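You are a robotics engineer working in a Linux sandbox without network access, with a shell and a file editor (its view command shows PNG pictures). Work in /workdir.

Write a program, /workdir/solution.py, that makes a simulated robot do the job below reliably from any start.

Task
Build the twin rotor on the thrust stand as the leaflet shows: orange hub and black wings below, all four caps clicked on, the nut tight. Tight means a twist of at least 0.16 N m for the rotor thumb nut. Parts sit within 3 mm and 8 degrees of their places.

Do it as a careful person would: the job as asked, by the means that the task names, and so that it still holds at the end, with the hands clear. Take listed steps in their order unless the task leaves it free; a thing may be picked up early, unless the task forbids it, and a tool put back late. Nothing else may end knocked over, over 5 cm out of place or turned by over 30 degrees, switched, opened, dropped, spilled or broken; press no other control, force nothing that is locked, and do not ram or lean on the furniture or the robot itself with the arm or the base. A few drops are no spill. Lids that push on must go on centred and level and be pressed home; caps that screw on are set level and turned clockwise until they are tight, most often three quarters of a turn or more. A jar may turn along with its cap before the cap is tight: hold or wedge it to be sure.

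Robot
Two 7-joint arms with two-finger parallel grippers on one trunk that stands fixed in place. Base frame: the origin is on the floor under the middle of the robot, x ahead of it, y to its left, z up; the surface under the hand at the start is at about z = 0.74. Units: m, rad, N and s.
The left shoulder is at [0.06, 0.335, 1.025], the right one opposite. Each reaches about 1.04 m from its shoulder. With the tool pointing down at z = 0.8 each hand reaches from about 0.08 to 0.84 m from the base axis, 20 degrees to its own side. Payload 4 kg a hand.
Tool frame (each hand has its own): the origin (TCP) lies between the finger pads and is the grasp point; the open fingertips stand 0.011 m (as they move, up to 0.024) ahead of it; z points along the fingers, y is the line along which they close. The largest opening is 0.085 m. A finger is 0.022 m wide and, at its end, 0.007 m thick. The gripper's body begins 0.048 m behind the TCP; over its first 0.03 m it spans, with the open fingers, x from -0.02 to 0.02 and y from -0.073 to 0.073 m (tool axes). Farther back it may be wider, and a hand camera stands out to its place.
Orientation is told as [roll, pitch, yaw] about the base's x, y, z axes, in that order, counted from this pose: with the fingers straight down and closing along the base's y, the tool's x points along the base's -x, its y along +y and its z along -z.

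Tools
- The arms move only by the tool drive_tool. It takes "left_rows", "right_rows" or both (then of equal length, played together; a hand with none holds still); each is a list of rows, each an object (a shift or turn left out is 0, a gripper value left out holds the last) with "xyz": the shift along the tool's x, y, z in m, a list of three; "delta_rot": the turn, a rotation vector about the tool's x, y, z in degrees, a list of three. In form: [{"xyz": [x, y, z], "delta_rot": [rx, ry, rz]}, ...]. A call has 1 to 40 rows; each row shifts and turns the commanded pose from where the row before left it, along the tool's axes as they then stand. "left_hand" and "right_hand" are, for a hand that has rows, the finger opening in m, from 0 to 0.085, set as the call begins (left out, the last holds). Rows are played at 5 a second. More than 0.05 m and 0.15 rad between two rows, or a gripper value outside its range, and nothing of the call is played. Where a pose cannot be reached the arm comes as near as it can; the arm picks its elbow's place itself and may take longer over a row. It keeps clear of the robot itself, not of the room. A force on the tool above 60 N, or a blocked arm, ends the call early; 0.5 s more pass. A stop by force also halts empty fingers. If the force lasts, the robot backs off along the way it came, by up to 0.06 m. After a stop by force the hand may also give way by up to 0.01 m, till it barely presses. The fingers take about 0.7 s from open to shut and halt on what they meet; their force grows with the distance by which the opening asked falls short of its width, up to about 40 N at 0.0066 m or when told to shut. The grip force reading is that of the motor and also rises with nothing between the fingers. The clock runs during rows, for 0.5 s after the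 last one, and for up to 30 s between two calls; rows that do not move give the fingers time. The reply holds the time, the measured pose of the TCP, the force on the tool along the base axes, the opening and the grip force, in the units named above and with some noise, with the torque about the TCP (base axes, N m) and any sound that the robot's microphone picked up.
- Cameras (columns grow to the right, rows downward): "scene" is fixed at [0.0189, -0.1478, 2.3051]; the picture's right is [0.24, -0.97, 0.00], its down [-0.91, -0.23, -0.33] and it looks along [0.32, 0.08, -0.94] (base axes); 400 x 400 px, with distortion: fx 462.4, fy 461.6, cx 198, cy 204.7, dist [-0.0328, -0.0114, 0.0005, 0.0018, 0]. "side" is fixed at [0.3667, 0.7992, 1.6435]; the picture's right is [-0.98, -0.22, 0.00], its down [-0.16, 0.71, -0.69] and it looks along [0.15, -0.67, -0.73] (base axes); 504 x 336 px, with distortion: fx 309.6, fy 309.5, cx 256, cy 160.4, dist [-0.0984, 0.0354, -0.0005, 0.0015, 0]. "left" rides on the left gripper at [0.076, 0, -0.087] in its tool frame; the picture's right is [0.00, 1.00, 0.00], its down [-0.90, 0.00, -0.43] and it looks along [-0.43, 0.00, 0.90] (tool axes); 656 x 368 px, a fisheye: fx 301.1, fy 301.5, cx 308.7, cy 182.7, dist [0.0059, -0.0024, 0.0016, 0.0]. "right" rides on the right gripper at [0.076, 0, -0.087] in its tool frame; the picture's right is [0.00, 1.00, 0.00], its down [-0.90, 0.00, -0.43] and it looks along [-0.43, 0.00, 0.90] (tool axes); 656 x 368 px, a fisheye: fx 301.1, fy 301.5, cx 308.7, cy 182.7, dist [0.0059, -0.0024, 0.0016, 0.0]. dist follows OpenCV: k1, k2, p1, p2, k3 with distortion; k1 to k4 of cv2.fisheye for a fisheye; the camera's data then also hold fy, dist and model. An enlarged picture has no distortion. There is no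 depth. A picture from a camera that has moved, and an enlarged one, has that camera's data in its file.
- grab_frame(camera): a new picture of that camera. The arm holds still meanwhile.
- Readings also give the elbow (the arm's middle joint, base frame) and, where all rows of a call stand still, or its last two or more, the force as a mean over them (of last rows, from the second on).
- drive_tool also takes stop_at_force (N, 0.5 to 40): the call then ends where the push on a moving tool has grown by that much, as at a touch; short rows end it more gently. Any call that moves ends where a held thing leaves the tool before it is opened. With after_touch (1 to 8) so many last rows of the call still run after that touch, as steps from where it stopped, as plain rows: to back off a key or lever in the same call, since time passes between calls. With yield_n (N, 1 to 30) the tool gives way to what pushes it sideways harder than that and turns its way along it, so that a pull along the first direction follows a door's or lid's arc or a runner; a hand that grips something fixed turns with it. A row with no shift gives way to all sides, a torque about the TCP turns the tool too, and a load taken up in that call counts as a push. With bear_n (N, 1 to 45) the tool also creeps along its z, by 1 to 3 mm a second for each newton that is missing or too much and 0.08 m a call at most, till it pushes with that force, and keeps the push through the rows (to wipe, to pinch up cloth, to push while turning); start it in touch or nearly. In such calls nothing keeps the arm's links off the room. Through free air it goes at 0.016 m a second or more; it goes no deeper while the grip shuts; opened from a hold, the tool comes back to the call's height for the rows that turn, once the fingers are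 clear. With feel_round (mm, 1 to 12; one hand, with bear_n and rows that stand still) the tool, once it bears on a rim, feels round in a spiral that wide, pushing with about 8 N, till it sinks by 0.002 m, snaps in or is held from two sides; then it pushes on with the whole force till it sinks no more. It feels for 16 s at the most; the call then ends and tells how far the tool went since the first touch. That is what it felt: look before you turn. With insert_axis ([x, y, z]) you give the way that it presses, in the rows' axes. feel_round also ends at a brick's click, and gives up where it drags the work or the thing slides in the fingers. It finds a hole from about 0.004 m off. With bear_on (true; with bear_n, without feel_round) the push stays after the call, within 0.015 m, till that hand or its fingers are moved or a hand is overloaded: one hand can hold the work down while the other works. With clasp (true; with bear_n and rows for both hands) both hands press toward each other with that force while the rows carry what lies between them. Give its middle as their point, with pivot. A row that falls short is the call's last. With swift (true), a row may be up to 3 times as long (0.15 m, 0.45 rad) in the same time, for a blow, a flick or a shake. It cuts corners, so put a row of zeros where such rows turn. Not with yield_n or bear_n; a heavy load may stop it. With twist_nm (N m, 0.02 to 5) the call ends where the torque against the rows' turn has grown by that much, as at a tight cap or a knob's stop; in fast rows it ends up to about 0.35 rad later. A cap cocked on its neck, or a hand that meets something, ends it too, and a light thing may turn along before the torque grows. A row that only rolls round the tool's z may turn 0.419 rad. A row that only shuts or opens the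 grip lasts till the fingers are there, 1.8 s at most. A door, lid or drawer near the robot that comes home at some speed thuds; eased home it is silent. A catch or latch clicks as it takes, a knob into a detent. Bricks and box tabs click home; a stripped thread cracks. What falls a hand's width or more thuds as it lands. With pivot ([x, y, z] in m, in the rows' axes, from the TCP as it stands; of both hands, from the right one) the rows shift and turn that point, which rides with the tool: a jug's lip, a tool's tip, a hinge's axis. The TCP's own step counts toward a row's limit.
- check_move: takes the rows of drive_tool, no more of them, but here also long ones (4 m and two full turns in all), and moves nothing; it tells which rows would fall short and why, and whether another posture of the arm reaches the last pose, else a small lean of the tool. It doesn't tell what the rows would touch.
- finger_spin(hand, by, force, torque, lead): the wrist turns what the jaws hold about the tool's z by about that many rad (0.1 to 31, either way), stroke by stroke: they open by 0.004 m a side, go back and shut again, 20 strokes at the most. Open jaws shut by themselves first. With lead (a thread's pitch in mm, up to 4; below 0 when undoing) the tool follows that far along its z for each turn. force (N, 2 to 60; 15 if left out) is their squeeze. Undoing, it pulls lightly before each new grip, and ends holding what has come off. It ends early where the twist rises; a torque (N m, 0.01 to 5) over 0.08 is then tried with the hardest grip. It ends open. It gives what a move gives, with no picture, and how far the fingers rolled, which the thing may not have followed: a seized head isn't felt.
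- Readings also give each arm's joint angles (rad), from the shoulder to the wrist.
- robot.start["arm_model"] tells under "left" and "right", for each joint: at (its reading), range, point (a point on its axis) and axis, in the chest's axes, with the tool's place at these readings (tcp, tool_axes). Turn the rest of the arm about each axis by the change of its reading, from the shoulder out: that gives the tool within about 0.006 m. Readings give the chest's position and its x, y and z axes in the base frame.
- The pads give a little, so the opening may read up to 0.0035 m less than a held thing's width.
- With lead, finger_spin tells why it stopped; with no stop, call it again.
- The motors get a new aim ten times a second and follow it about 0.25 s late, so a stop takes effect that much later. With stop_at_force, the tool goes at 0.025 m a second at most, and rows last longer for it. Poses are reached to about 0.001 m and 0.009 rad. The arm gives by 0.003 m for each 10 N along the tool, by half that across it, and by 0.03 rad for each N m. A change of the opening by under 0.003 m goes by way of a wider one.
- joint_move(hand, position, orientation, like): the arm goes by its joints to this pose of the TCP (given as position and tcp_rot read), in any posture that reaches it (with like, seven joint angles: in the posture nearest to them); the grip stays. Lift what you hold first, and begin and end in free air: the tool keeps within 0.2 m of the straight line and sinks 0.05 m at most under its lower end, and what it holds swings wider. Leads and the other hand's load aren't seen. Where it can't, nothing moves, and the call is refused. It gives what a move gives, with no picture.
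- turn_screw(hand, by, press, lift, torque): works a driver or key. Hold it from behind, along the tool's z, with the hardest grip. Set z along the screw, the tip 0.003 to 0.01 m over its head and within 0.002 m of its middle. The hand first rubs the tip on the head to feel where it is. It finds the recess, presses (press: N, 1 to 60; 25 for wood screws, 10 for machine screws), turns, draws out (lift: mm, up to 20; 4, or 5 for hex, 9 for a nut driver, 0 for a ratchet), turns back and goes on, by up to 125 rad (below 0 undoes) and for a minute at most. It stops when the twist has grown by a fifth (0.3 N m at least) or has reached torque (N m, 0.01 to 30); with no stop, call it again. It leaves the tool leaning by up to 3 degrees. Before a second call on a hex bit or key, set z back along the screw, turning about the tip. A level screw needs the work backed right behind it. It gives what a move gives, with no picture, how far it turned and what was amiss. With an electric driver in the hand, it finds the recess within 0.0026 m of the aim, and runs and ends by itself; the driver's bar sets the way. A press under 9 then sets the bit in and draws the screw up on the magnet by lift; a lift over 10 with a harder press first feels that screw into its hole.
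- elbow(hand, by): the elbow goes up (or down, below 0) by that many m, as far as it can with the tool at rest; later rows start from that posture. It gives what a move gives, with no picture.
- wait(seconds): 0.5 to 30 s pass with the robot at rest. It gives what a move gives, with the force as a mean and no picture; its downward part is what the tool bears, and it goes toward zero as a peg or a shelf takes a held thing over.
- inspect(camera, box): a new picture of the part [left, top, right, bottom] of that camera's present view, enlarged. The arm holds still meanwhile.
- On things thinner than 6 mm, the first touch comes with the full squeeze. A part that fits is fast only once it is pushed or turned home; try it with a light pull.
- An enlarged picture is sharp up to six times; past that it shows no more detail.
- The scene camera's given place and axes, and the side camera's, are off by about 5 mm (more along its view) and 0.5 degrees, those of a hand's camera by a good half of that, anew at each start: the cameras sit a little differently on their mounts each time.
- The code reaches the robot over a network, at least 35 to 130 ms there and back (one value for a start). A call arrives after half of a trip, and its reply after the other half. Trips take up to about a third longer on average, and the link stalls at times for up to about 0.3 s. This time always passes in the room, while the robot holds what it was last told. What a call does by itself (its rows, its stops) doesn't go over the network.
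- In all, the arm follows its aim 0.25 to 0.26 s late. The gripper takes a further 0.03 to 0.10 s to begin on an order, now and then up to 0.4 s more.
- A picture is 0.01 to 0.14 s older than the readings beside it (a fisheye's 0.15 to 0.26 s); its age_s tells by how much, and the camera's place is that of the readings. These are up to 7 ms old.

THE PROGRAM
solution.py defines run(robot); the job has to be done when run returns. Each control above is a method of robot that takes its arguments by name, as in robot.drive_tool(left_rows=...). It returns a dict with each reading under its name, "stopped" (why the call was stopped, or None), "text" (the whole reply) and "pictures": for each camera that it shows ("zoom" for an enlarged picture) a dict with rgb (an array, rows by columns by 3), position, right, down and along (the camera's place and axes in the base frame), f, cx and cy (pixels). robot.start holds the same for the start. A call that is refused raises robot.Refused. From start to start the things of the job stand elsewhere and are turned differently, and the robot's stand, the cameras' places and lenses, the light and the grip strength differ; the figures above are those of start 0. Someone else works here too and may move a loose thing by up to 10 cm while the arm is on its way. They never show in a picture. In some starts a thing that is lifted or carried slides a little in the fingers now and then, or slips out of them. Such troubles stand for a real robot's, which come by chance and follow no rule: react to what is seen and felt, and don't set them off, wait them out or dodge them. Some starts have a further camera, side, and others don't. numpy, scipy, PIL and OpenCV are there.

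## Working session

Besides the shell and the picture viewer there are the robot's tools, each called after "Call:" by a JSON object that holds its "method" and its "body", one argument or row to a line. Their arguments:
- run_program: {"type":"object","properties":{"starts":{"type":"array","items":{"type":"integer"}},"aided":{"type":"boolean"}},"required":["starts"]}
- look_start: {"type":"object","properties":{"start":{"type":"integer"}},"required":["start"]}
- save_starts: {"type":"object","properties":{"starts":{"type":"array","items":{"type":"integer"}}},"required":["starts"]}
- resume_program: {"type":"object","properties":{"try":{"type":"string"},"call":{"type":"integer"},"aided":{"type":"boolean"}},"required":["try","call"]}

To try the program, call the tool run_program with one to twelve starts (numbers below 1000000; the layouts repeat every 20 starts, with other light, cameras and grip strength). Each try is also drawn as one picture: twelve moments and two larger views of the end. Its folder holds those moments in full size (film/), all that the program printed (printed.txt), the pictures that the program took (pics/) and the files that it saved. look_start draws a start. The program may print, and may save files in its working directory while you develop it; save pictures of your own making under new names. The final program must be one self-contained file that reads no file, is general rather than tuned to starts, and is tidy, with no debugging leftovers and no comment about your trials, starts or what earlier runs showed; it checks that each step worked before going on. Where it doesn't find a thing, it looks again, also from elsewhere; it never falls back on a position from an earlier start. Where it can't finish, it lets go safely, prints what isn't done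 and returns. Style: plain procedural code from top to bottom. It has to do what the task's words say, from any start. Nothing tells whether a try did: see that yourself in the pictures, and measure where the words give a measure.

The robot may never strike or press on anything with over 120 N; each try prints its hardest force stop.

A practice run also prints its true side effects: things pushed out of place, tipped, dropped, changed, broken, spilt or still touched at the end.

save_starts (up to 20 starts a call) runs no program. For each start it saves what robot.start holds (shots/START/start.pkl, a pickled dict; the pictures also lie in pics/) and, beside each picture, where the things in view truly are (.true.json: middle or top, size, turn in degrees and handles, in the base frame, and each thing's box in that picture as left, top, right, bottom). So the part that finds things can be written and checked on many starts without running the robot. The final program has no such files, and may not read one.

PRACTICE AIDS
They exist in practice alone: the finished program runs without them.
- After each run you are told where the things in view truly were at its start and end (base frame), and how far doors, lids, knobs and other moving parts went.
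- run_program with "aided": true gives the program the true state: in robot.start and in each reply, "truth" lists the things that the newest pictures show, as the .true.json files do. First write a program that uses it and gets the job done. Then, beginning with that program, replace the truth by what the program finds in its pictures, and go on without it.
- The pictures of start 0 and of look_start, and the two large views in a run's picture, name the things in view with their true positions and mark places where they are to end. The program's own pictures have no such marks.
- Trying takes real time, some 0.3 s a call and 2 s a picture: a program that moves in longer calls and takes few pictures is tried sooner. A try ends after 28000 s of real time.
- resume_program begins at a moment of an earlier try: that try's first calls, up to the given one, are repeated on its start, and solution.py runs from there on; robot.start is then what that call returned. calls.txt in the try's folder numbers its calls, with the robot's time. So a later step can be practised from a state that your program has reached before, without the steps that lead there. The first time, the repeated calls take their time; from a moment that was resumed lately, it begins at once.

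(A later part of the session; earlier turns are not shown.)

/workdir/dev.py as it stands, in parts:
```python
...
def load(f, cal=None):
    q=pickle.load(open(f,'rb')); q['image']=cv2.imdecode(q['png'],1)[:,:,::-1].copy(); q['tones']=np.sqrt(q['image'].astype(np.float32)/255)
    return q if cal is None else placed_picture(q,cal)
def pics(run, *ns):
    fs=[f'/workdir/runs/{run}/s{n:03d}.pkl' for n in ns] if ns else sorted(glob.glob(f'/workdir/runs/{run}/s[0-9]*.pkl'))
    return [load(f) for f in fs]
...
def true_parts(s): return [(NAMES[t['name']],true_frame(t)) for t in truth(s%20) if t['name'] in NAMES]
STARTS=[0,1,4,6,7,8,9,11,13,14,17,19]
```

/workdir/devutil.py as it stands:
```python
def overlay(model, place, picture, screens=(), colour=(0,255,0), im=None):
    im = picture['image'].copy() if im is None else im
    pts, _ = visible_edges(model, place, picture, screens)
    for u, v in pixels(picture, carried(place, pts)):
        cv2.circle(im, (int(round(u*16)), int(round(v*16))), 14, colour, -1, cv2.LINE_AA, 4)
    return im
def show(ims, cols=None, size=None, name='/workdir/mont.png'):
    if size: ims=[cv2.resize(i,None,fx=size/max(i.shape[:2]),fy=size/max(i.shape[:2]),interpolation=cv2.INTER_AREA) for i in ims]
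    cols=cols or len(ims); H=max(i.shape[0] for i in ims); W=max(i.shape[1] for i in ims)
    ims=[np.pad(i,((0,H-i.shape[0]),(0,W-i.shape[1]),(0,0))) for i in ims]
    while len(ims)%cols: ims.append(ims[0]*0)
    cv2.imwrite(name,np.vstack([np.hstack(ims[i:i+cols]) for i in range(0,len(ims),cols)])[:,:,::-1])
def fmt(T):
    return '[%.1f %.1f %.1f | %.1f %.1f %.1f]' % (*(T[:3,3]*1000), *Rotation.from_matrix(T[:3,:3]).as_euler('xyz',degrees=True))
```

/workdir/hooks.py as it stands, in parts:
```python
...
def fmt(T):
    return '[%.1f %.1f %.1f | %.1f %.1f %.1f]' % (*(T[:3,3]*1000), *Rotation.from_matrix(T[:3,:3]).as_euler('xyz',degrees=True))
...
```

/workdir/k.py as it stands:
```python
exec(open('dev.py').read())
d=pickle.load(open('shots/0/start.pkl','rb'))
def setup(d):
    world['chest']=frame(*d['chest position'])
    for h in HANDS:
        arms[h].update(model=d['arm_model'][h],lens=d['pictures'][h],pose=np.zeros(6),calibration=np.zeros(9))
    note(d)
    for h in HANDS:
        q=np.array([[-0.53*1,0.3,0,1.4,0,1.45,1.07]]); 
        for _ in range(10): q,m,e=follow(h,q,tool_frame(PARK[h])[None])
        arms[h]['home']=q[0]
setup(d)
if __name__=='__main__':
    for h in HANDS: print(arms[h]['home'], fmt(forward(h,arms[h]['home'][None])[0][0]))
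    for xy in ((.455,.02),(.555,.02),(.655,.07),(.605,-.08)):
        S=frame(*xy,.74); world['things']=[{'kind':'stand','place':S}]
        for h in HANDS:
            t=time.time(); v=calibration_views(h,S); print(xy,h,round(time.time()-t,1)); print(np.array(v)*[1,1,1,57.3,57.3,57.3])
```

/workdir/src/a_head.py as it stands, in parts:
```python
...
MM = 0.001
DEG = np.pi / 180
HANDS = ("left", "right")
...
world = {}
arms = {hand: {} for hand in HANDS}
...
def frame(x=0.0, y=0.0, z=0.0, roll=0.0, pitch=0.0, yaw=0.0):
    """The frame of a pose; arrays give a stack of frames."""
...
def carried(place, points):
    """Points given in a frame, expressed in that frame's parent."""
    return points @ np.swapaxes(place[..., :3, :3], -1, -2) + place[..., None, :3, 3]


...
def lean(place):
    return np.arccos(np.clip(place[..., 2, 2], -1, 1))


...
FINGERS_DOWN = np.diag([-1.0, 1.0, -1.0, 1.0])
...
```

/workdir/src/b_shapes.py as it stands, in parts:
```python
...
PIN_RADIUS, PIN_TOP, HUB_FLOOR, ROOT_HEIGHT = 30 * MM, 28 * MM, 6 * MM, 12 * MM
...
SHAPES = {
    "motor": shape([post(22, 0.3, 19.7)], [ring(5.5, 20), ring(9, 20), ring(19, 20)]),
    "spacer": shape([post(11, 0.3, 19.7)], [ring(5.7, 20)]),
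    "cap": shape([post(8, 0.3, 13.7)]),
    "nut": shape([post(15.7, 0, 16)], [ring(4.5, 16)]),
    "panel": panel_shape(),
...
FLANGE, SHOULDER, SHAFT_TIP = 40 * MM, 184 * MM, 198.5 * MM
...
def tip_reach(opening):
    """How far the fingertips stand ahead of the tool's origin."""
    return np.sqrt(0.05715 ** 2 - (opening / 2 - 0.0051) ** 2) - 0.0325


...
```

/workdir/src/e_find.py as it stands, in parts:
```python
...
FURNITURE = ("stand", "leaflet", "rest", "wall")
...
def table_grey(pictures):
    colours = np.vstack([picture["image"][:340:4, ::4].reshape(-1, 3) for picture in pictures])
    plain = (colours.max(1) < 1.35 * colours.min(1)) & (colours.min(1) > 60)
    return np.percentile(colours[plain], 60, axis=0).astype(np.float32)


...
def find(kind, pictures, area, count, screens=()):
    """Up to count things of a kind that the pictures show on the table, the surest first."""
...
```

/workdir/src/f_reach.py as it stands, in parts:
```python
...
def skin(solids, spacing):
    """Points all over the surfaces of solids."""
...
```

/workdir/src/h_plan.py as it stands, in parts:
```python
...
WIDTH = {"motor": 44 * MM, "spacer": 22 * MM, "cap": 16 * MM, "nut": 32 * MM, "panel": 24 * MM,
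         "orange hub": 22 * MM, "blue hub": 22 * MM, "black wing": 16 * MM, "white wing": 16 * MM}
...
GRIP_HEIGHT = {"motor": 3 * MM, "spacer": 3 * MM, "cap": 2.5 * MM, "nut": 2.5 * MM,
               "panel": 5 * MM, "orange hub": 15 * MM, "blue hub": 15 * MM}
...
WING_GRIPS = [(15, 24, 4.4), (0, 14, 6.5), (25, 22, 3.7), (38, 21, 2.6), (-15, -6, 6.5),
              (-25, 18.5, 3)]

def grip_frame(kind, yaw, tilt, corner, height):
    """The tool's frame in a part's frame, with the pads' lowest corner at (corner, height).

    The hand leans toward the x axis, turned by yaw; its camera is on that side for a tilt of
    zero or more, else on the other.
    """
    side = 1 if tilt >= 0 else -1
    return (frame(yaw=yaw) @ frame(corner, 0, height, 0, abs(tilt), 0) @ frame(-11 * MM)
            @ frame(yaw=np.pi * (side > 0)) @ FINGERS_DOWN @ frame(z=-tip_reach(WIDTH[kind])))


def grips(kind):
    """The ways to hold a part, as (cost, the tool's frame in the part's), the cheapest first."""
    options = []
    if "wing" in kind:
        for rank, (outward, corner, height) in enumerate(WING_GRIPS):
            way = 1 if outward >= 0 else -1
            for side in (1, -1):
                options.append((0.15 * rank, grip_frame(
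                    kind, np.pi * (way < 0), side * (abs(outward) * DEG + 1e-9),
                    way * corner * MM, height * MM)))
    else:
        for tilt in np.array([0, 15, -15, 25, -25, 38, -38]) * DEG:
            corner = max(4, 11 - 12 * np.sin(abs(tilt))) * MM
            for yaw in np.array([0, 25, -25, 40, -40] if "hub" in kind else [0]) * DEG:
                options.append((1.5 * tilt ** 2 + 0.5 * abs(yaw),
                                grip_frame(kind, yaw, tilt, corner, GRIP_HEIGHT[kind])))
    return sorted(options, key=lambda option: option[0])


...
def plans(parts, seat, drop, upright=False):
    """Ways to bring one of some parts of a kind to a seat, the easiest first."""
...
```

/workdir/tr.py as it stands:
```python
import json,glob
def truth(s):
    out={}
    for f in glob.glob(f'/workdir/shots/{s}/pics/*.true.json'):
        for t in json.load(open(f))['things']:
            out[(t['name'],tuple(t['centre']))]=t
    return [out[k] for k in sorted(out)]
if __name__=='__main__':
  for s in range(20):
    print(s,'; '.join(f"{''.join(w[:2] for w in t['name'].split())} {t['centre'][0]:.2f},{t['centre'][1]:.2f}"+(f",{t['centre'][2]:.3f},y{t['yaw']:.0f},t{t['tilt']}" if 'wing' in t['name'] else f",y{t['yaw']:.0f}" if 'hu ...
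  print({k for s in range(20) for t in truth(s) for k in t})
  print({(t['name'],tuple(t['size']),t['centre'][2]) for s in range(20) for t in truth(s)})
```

```bash
cd /workdir && python - <<'E'
p='src/h_plan.py'; s=open(p).read()
s=s.replace('''def grip_frame(kind, yaw, tilt, corner, height):
    """The tool's frame in a part's frame, with the pads' lowest corner at (corner, height).

    The hand leans toward the x axis, turned by yaw; its camera is on that side for a tilt of
    zero or more, else on the other.
    """
    side = 1 if tilt >= 0 else -1
    return (frame(yaw=yaw) @ frame(corner, 0, height, 0, abs(tilt), 0) @ frame(-11 * MM)
            @ frame(yaw=np.pi * (side > 0)) @ FINGERS_DOWN @ frame(z=-tip_reach(WIDTH[kind])))
''','''def grip_frame(kind, yaw, tilt, corner, height, camera):
    """The tool's frame in a part's frame, with the pads' lowest corner at (corner, height).

    The hand leans toward the x axis, turned by yaw; its camera is on the "low" or "high" side.
    """
    tip = frame(yaw=yaw) @ frame(corner, 0, height, 0, tilt) @ frame(-11 * MM)
    return tip @ frame(yaw=np.pi * (camera == "low")) @ FINGERS_DOWN @ frame(z=-tip_reach(WIDTH[kind]))
''')
a=s.index('    options = []'); b=s.index('    return sorted(options')
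s=s[:a]+'''    options = []
    for camera in ("low", "high"):
        if "wing" in kind:
            for rank, (outward, corner, height) in enumerate(WING_GRIPS):
                yaw = np.pi * (outward < 0)
                options.append((0.15 * rank, grip_frame(
                    kind, yaw, abs(outward) * DEG, np.cos(yaw) * corner * MM, height * MM, camera)))
        else:
            for tilt in np.array([0, 15, 25, 38][camera == "high":]) * DEG:
                corner = max(4, 11 - 12 * np.sin(tilt)) * MM
                for yaw in np.array([0, 25, -25, 40, -40] if "hub" in kind else [0]) * DEG:
                    options.append((1.5 * tilt ** 2 + 0.5 * abs(yaw), grip_frame(
                        kind, yaw, tilt, corner, GRIP_HEIGHT[kind], camera)))
'''+s[b:]
s+='''

# ---------------------------------------------------------------- the leaflet's steps

def rotor(hub, wing):
    return [(kind, hub, frame(yaw=end) @ frame(PIN_RADIUS, 0, height))
            for kind, height in ((wing, HUB_FLOOR), ("cap", HUB_FLOOR + ROOT_HEIGHT))
            for end in (0, np.pi)]


# Each step: the part, what it goes on, and its seat in the frame of that.
STEPS = [("motor", "stand", frame(z=FLANGE)),
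         ("orange hub", "stand", frame(z=60 * MM, yaw=np.pi / 2)),
         *rotor("orange hub", "black wing"),
         ("spacer", "stand", frame(z=94 * MM)),
         ("motor", "stand", frame(z=114 * MM)),
         ("blue hub", "stand", frame(z=134 * MM)),
         *rotor("blue hub", "white wing"),
         ("panel", "stand", frame(z=168 * MM)),
         ("nut", "stand", frame(z=SHOULDER))]
'''
open(p,'w').write(s)
E
cat > mkworlds.py <<'E'
exec(open('dev.py').read())
W={}
for s in STARTS:
    P=pics(f'010_start{s}')
    for h in HANDS: arms[h]['grey']=table_grey([p for p in P if p['hand']==h][:4])
    S=find('stand',P,[(.3,.85),(-.3,.3)],1)[0]['place']; x,y=S[:2,3]
    L=find('leaflet',P,[(x+.05,x+.4),(y-.1,y+.6)],1)
    R=find('rest',P,[(x-.28,x+.42),(y-.62,y+.62)],2)
    print(s,fmt(S),[(fmt(l['place']),round(l['score'],2)) for l in L+R])
    S=frame(x,y,.74)
    W[s]=[{'kind':'stand','place':S},{'kind':'wall','place':S}]+L+R+[{'kind':k,'place':T} for k,T in true_parts(s)]
pickle.dump(W,open('worlds.pkl','wb'))
E
python mkworlds.py
cat > off.py <<'E'
exec(open('k.py').read())
W=pickle.load(open('worlds.pkl','rb'))
def desc(pl):
    G=pl['grip']; t=lean(G@FINGERS_DOWN)/DEG*(1 if G[2,0]<=1e-6 else -1)
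    return '%s%+.0f(%.1f)'%(pl['hand'][0],t,pl['cost'])
for s in map(int,sys.argv[1:]):
    world['things']=W[s]; world['stand']=W[s][0]['place']; W[s][0]['mounted']=True
    out=[]; t0=time.time()
    for kind,base,seat in STEPS:
        B=[t for t in world['things'] if t['kind']==base][0]['place']
        parts=[t for t in world['things'] if t['kind']==kind and not t.get('mounted')]
        drop=(SHAFT_TIP if base=='stand' else PIN_TOP)-seat[2,3]+.008
        pl=plans(parts,B@seat,drop,kind=='nut')
        out.append(kind[:1]+kind.split()[-1][:2]+':'+(desc(pl[0]) if pl else 'NONE'))
        part=pl[0]['part'] if pl else parts[0]
        part['place']=B@seat; part['mounted']=True
    print(s,world['stand'][:2,3],'%.0fs'%(time.time()-t0),' '.join(out),flush=True)
E
(python off.py 0 1 4 6 7 8 & python off.py 9 11 13 14 17 19; wait)
```

```text
0 [554.7 19.1 740.1 | 0.0 -0.0 -179.7] [('[776.7 327.1 740.0 | 0.0 0.0 0.3]', np.float64(0.81)), ('[471.6 248.0 740.2 | -0.0 0.0 77.7]', np.float64(0.77)), ('[584.1 -255.3 740.2 | 0.0 0.0 89.9]', np.float64(0.77))]
1 [456.0 21.2 740.4 | 0.0 -0.0 -0.2] [('[658.8 193.5 740.0 | -0.0 0.0 2.9]', np.float64(0.78)), ('[482.3 294.6 739.8 | 0.0 0.0 90.2]', np.float64(0.78)), ('[485.9 -253.3 740.1 | -0.0 -0.0 89.8]', np.float64(0.76))]
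4 [601.5 -30.0 739.4 | -0.0 -0.0 180.0] [('[812.5 293.6 740.0 | -0.0 0.0 2.9]', np.float64(0.65)), ('[631.1 244.4 739.8 | 0.0 0.0 89.9]', np.float64(0.86)), ('[633.6 -304.6 739.7 | 0.0 0.0 90.3]', np.float64(0.71))]
6 [557.3 -26.0 739.5 | 0.0 -0.0 0.2] [('[711.4 303.9 740.0 | 0.0 -0.0 8.8]', np.float64(0.75)), ('[558.9 297.4 740.0 | -0.0 0.0 80.5]', np.float64(0.84)), ('[581.6 -282.9 739.9 | 0.0 -0.0 83.9]', np.float64(0.78))]
7 [455.8 17.7 740.1 | -0.0 -0.0 -0.0] [('[672.6 303.3 740.0 | -0.0 -0.0 -0.8]', np.float64(0.81)), ('[487.3 292.7 740.4 | -0.0 0.0 90.0]', np.float64(0.84)), ('[508.0 -270.1 739.7 | 0.0 0.0 85.7]', np.float64(0.6))]
8 [608.0 -80.0 739.8 | 0.0 0.0 0.2] [('[798.2 272.0 740.1 | 0.0 -0.0 2.0]', np.float64(0.69)), ('[638.4 -354.8 740.0 | -0.0 -0.0 90.1]', np.float64(0.98)), ('[638.3 194.0 740.1 | -0.0 0.0 89.9]', np.float64(0.96))]
9 [555.6 73.4 739.6 | -0.0 -0.0 0.2] [('[771.2 384.1 740.0 | 0.0 0.0 1.9]', np.float64(0.69)), ('[585.4 -207.1 739.9 | 0.0 -0.0 89.7]', np.float64(0.89)), ('[595.6 333.2 739.7 | 0.0 -0.0 111.2]', np.float64(0.76))]
11 [653.9 118.0 739.7 | -0.0 -0.0 0.6] [('[866.9 411.9 740.0 | -0.0 0.0 1.9]', np.float64(0.49)), ('[688.1 -153.9 740.3 | 0.0 0.0 89.9]', np.float64(0.88)), ('[684.7 393.9 739.7 | -0.0 -0.0 89.8]', np.float64(0.56))]
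13 [452.0 20.1 740.0 | -0.0 -0.0 0.0] [('[668.5 363.0 740.0 | 0.0 0.0 0.8]', np.float64(0.39)), ('[604.8 -214.7 739.9 | -0.0 -0.0 96.1]', np.float64(0.54)), ('[413.6 255.9 740.3 | -0.0 0.0 116.4]', np.float64(0.41))]
14 [504.2 -34.3 739.9 | -0.0 0.0 -0.2] [('[719.1 288.8 740.0 | 0.0 0.0 1.0]', np.float64(0.78)), ('[535.3 -306.3 739.7 | -0.0 0.0 89.7]', np.float64(0.63)), ('[451.2 153.7 740.0 | -0.0 -0.0 112.3]', np.float64(0.48))]
17 [609.8 72.8 739.6 | -0.0 0.0 -0.0] [('[773.3 458.2 740.0 | 0.0 0.0 0.3]', np.float64(0.74)), ('[636.4 -207.9 739.9 | 0.0 -0.0 89.9]', np.float64(0.9)), ('[616.6 396.3 739.8 | -0.0 0.0 74.7]', np.float64(0.71))]
19 [454.1 118.4 740.1 | -0.0 -0.0 0.1] [('[639.2 448.5 740.3 | -0.0 -0.0 -2.9]', np.float64(0.6)), ('[387.2 382.3 740.2 | 0.0 0.0 85.4]', np.float64(0.74)), ('[456.4 -141.6 740.0 | 0.0 -0.0 82.2]', np.float64(0.47))]
[-0.549  0.265  0.004  1.438 -0.001  1.439  1.094] [420.0 550.0 1080.0 | 180.0 0.0 -31.0]
[-0.549  0.265  0.004  1.437 -0.001  1.439  1.095] [420.0 -550.0 1080.0 | 180.0 0.0 31.0]
(0.455, 0.02) left 0.2
[[  0.474   0.001   0.988   0.      0.    315.023]
 [  0.455   0.079   0.992   0.    -20.001 270.02 ]
 [  0.554   0.119   0.991   0.    -35.003 225.017]
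 [  0.436   0.039   0.988   0.      0.    135.01 ]
 [  0.356  -0.079   0.991   0.    -35.003  45.003]]
(0.455, 0.02) right 0.2
[[   0.32    -0.115    1.044    0.     -35.003 -315.023]
 [   0.455    0.047    0.988    0.       0.    -270.02 ]
 [   0.497   -0.022    0.992    0.     -20.001 -225.017]
 [   0.436    0.001    0.988    0.       0.    -135.01 ]
 [   0.413    0.062    0.992    0.     -20.001  -45.003]]
(0.555, 0.02) left 0.2
[[  0.574   0.001   0.988   0.      0.    315.023]
 [  0.597   0.062   0.992   0.    -20.001 225.017]
 [  0.536   0.039   0.988   0.      0.    135.01 ]
 [  0.456  -0.079   0.991   0.    -35.003  45.003]
 [  0.496   0.02    0.992   0.    -20.001   0.   ]]
(0.555, 0.02) right 0.2
[[   0.574    0.039    0.988    0.       0.    -315.023]
 [   0.597   -0.022    0.992    0.     -20.001 -225.017]
 [   0.536    0.001    0.988    0.       0.    -135.01 ]
 [   0.456    0.119    0.991    0.     -35.003  -45.003]
 [   0.496    0.02     0.992    0.     -20.001    0.   ]]
(0.655, 0.07) left 0.2
[[  0.604   0.1     0.992   0.    -20.001 330.024]
 [  0.642   0.047   0.988   0.      0.    240.018]
 [  0.632   0.083   0.988   0.      0.    150.011]
 [  0.668   0.093   0.988   0.      0.     60.004]
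 [  0.519   0.034   0.991   0.    -35.003  15.001]]
(0.655, 0.07) right 0.2
[[   0.613    0.028    0.992   -0.     -20.001 -315.023]
 [   0.691   -0.066    0.991    0.     -35.003 -255.019]
 [   0.629    0.077    0.988    0.       0.    -195.014]
 [   0.49     0.165    1.044    0.     -35.003  -30.002]
 [   0.596    0.07     0.992    0.     -20.001    0.   ]]
(0.605, -0.08) left 0.2
[[  0.563  -0.038   0.992   0.    -20.001 315.023]
 [  0.641   0.056   0.991   0.    -35.003 255.019]
 [  0.582  -0.093   0.988   0.      0.    210.015]
 [  0.586  -0.061   0.988   0.      0.    135.01 ]
 [  0.563  -0.122   0.992  -0.    -20.001  45.003]]
(0.605, -0.08) right 0.2
[[   0.554   -0.11     0.992    0.     -20.001 -330.024]
 [   0.592   -0.057    0.988    0.       0.    -240.018]
 [   0.582   -0.093    0.988    0.       0.    -150.011]
 [   0.535    0.042    0.991    0.     -35.003  -60.004]
 [   0.631   -0.087    0.988    0.       0.     -15.001]]
0 [0.555 0.019] 62s mmo:l+38(1.6) ohu:l+38(2.2) bwi:l+15(2.0) bwi:l+15(3.7) cca:l-15(2.2) cca:r-15(2.2) ssp:l+38(2.0) mmo:r+38(1.6) bhu:r+0(1.3) wwi:r+0(2.8) wwi:r+25(5.6) cca:l+0(1.4) cca:l+38(3.2) ppa:r-25(2.9) nnu:NONE
[-0.549  0.265  0.004  1.438 -0.001  1.439  1.094] [420.0 550.0 1080.0 | 180.0 0.0 -31.0]
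[-0.549  0.265  0.004  1.437 -0.001  1.439  1.095] [420.0 -550.0 1080.0 | 180.0 0.0 31.0]
(0.455, 0.02) left 0.2
[[  0.474   0.001   0.988   0.      0.    315.023]
 [  0.455   0.079   0.992   0.    -20.001 270.02 ]
 [  0.554   0.119   0.991   0.    -35.003 225.017]
 [  0.436   0.039   0.988   0.      0.    135.01 ]
 [  0.356  -0.079   0.991   0.    -35.003  45.003]]
(0.455, 0.02) right 0.2
[[   0.32    -0.115    1.044    0.     -35.003 -315.023]
 [   0.455    0.047    0.988    0.       0.    -270.02 ]
 [   0.497   -0.022    0.992    0.     -20.001 -225.017]
 [   0.436    0.001    0.988    0.       0.    -135.01 ]
 [   0.413    0.062    0.992    0.     -20.001  -45.003]]
(0.555, 0.02) left 0.2
[[  0.574   0.001   0.988   0.      0.    315.023]
 [  0.597   0.062   0.992   0.    -20.001 225.017]
 [  0.536   0.039   0.988   0.      0.    135.01 ]
 [  0.456  -0.079   0.991   0.    -35.003  45.003]
 [  0.496   0.02    0.992   0.    -20.001   0.   ]]
(0.555, 0.02) right 0.2
[[   0.574    0.039    0.988    0.       0.    -315.023]
 [   0.597   -0.022    0.992    0.     -20.001 -225.017]
 [   0.536    0.001    0.988    0.       0.    -135.01 ]
 [   0.456    0.119    0.991    0.     -35.003  -45.003]
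 [   0.496    0.02     0.992    0.     -20.001    0.   ]]
(0.655, 0.07) left 0.2
[[  0.604   0.1     0.992   0.    -20.001 330.024]
 [  0.642   0.047   0.988   0.      0.    240.018]
 [  0.632   0.083   0.988   0.      0.    150.011]
 [  0.668   0.093   0.988   0.      0.     60.004]
 [  0.519   0.034   0.991   0.    -35.003  15.001]]
(0.655, 0.07) right 0.2
[[   0.613    0.028    0.992   -0.     -20.001 -315.023]
 [   0.691   -0.066    0.991    0.     -35.003 -255.019]
 [   0.629    0.077    0.988    0.       0.    -195.014]
 [   0.49     0.165    1.044    0.     -35.003  -30.002]
 [   0.596    0.07     0.992    0.     -20.001    0.   ]]
(0.605, -0.08) left 0.2
[[  0.563  -0.038   0.992   0.    -20.001 315.023]
 [  0.641   0.056   0.991   0.    -35.003 255.019]
 [  0.582  -0.093   0.988   0.      0.    210.015]
 [  0.586  -0.061   0.988   0.      0.    135.01 ]
 [  0.563  -0.122   0.992  -0.    -20.001  45.003]]
(0.605, -0.08) right 0.2
[[   0.554   -0.11     0.992    0.     -20.001 -330.024]
 [   0.592   -0.057    0.988    0.       0.    -240.018]
 [   0.582   -0.093    0.988    0.       0.    -150.011]
 [   0.535    0.042    0.991    0.     -35.003  -60.004]
 [   0.631   -0.087    0.988    0.       0.     -15.001]]
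9 [0.556 0.073] 82s mmo:r+38(1.6) ohu:l-38(2.5) bwi:l+15(2.1) bwi:l-25(4.2) cca:l-15(2.2) cca:r-15(2.3) ssp:NONE mmo:r+38(1.5) bhu:NONE wwi:l+0(2.7) wwi:r+15(1.8) cca:l+15(1.8) cca:l+15(1.6) ppa:NONE nnu:r+0(1.4)
11 [0.654 0.118] 37s mmo:l+38(1.6) ohu:r+38(2.6) bwi:l+15(2.2) bwi:NONE cca:l-15(2.3) cca:r+25(1.7) ssp:l+38(1.9) mmo:r+38(2.4) bhu:r+25(1.5) wwi:l-25(3.5) wwi:r-15(2.2) cca:l-15(1.9) cca:r+15(1.5) ppa:l-15(1.4) nnu:l+0(1.4)
1 [0.456 0.021] 59s mmo:r+38(1.8) ohu:l+38(1.9) bwi:l+15(2.1) bwi:l+15(2.2) cca:l+25(1.8) cca:r+25(1.7) ssp:l-38(5.1) mmo:l-38(1.9) bhu:r+0(1.0) wwi:l+0(2.4) wwi:r-15(2.5) cca:l+15(2.5) cca:NONE ppa:r+0(1.7) nnu:l+0(0.8)
13 [0.452 0.02 ] 57s mmo:l+38(1.6) ohu:r+38(1.7) bwi:l+15(2.0) bwi:NONE cca:l-15(2.2) cca:r-15(2.2) ssp:l+38(2.1) mmo:r+38(1.5) bhu:r+0(1.0) wwi:r+15(2.9) wwi:r+0(3.5) cca:l+0(1.7) cca:l+15(2.1) ppa:l-25(2.6) nnu:NONE
4 [ 0.601 -0.03 ] 54s mmo:l+38(1.6) ohu:l-38(3.1) bwi:l+15(2.5) bwi:r-25(2.6) cca:l-15(2.2) cca:r-15(2.2) ssp:r+38(2.0) mmo:NONE bhu:r+0(1.8) wwi:r+0(2.7) wwi:r+15(2.1) cca:r+15(2.0) cca:l+15(1.6) ppa:NONE nnu:r+0(1.4)
14 [ 0.504 -0.034] 60s mmo:r+38(1.6) ohu:l+38(2.0) bwi:l+15(2.2) bwi:NONE cca:l-15(2.3) cca:r+25(2.0) ssp:l+38(2.3) mmo:r+38(1.5) bhu:r+0(1.2) wwi:l+0(2.9) wwi:l-15(1.9) cca:l+0(1.6) cca:l+15(1.8) ppa:r+38(3.1) nnu:NONE
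6 [ 0.557 -0.026] 72s mmo:l+38(1.5) ohu:r+38(2.2) bwi:l+15(2.9) bwi:l+15(4.1) cca:l-15(2.2) cca:r-15(2.2) ssp:r+38(2.0) mmo:l+38(1.4) bhu:r+0(1.8) wwi:r+0(3.0) wwi:NONE cca:l+0(1.6) cca:r+0(1.6) ppa:r-25(1.8) nnu:NONE
17 [0.61  0.073] 65s mmo:r+38(1.5) ohu:l-38(1.6) bwi:l+15(2.7) bwi:NONE cca:l-15(2.2) cca:r+25(1.7) ssp:l+38(2.0) mmo:r+38(1.4) bhu:l+0(1.1) wwi:r-25(3.5) wwi:r-15(2.1) cca:l-15(1.9) cca:r+15(1.6) ppa:r-15(1.7) nnu:l+0(1.2)
7 [0.456 0.018] 73s mmo:r+38(1.6) ohu:r+38(2.2) bwi:l+15(2.4) bwi:NONE cca:l-15(2.2) cca:r-15(2.2) ssp:r+38(2.0) mmo:r+38(1.7) bhu:r+0(1.5) wwi:l+15(2.3) wwi:r-15(2.1) cca:l+0(1.2) cca:l+0(1.3) ppa:r-15(2.0) nnu:NONE
19 [0.454 0.118] 42s mmo:r+38(1.6) ohu:l+38(2.2) bwi:l+15(2.1) bwi:l+15(3.0) cca:l-15(2.3) cca:r-15(2.2) ssp:l+38(2.4) mmo:r+38(1.8) bhu:l+0(1.0) wwi:r+0(2.8) wwi:r+15(1.8) cca:r+15(2.1) cca:r+25(2.2) ppa:l+0(1.8) nnu:r+0(0.9)
8 [ 0.608 -0.08 ] 69s mmo:l+38(1.6) ohu:l+38(2.2) bwi:l+15(2.0) bwi:NONE cca:l+25(2.1) cca:r-15(2.2) ssp:NONE mmo:l+38(1.8) bhu:r+0(3.0) wwi:r+0(2.9) wwi:r-15(2.0) cca:r-15(2.0) cca:l+38(1.9) ppa:r-25(1.8) nnu:NONE
```

```bash
cd /workdir && sed -i '/^if __name__/,$d' k.py && cat >> devutil.py <<'E'
def topview(things, title=''):
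    S=things[0]['place']; im=np.full((420,620,3),150,np.uint8)
    COL={'motor':(120,60,0),'cap':(255,0,0),'nut':(255,220,0),'panel':(100,30,30),'orange hub':(255,120,0),'blue hub':(0,0,255),'black wing':(0,0,0),'white wing':(255,255,255),'spacer':(0,200,200),'rest':(200,160,90),'stand':(70,70,70),'leaflet':(230,230,200)}
    for t in sorted(things,key=lambda t:t['kind'] not in FURNITURE):
        if t['kind']=='wall': continue
        for so in SHAPES[t['kind']]['bulk']:
            p=carried(t['place'],skin([so],.004))-S[:3,3]
            uv=np.c_[310-p[:,1]*520,230-p[:,0]*650*.8]
            cv2.fillConvexPoly(im,cv2.convexHull((uv*16).astype(np.int32)),COL[t['kind']],cv2.LINE_AA,4)
    cv2.putText(im,title,(5,20),0,.6,(0,0,0),2)
    return im
E
python - <<'E'
exec(open('k.py').read())
W=pickle.load(open('worlds.pkl','rb'))
show([topview(W[s],str(s)+' '+str(W[s][0]['place'][:2,3].round(2))) for s in W],3)
E
```

```text
(no output)
```

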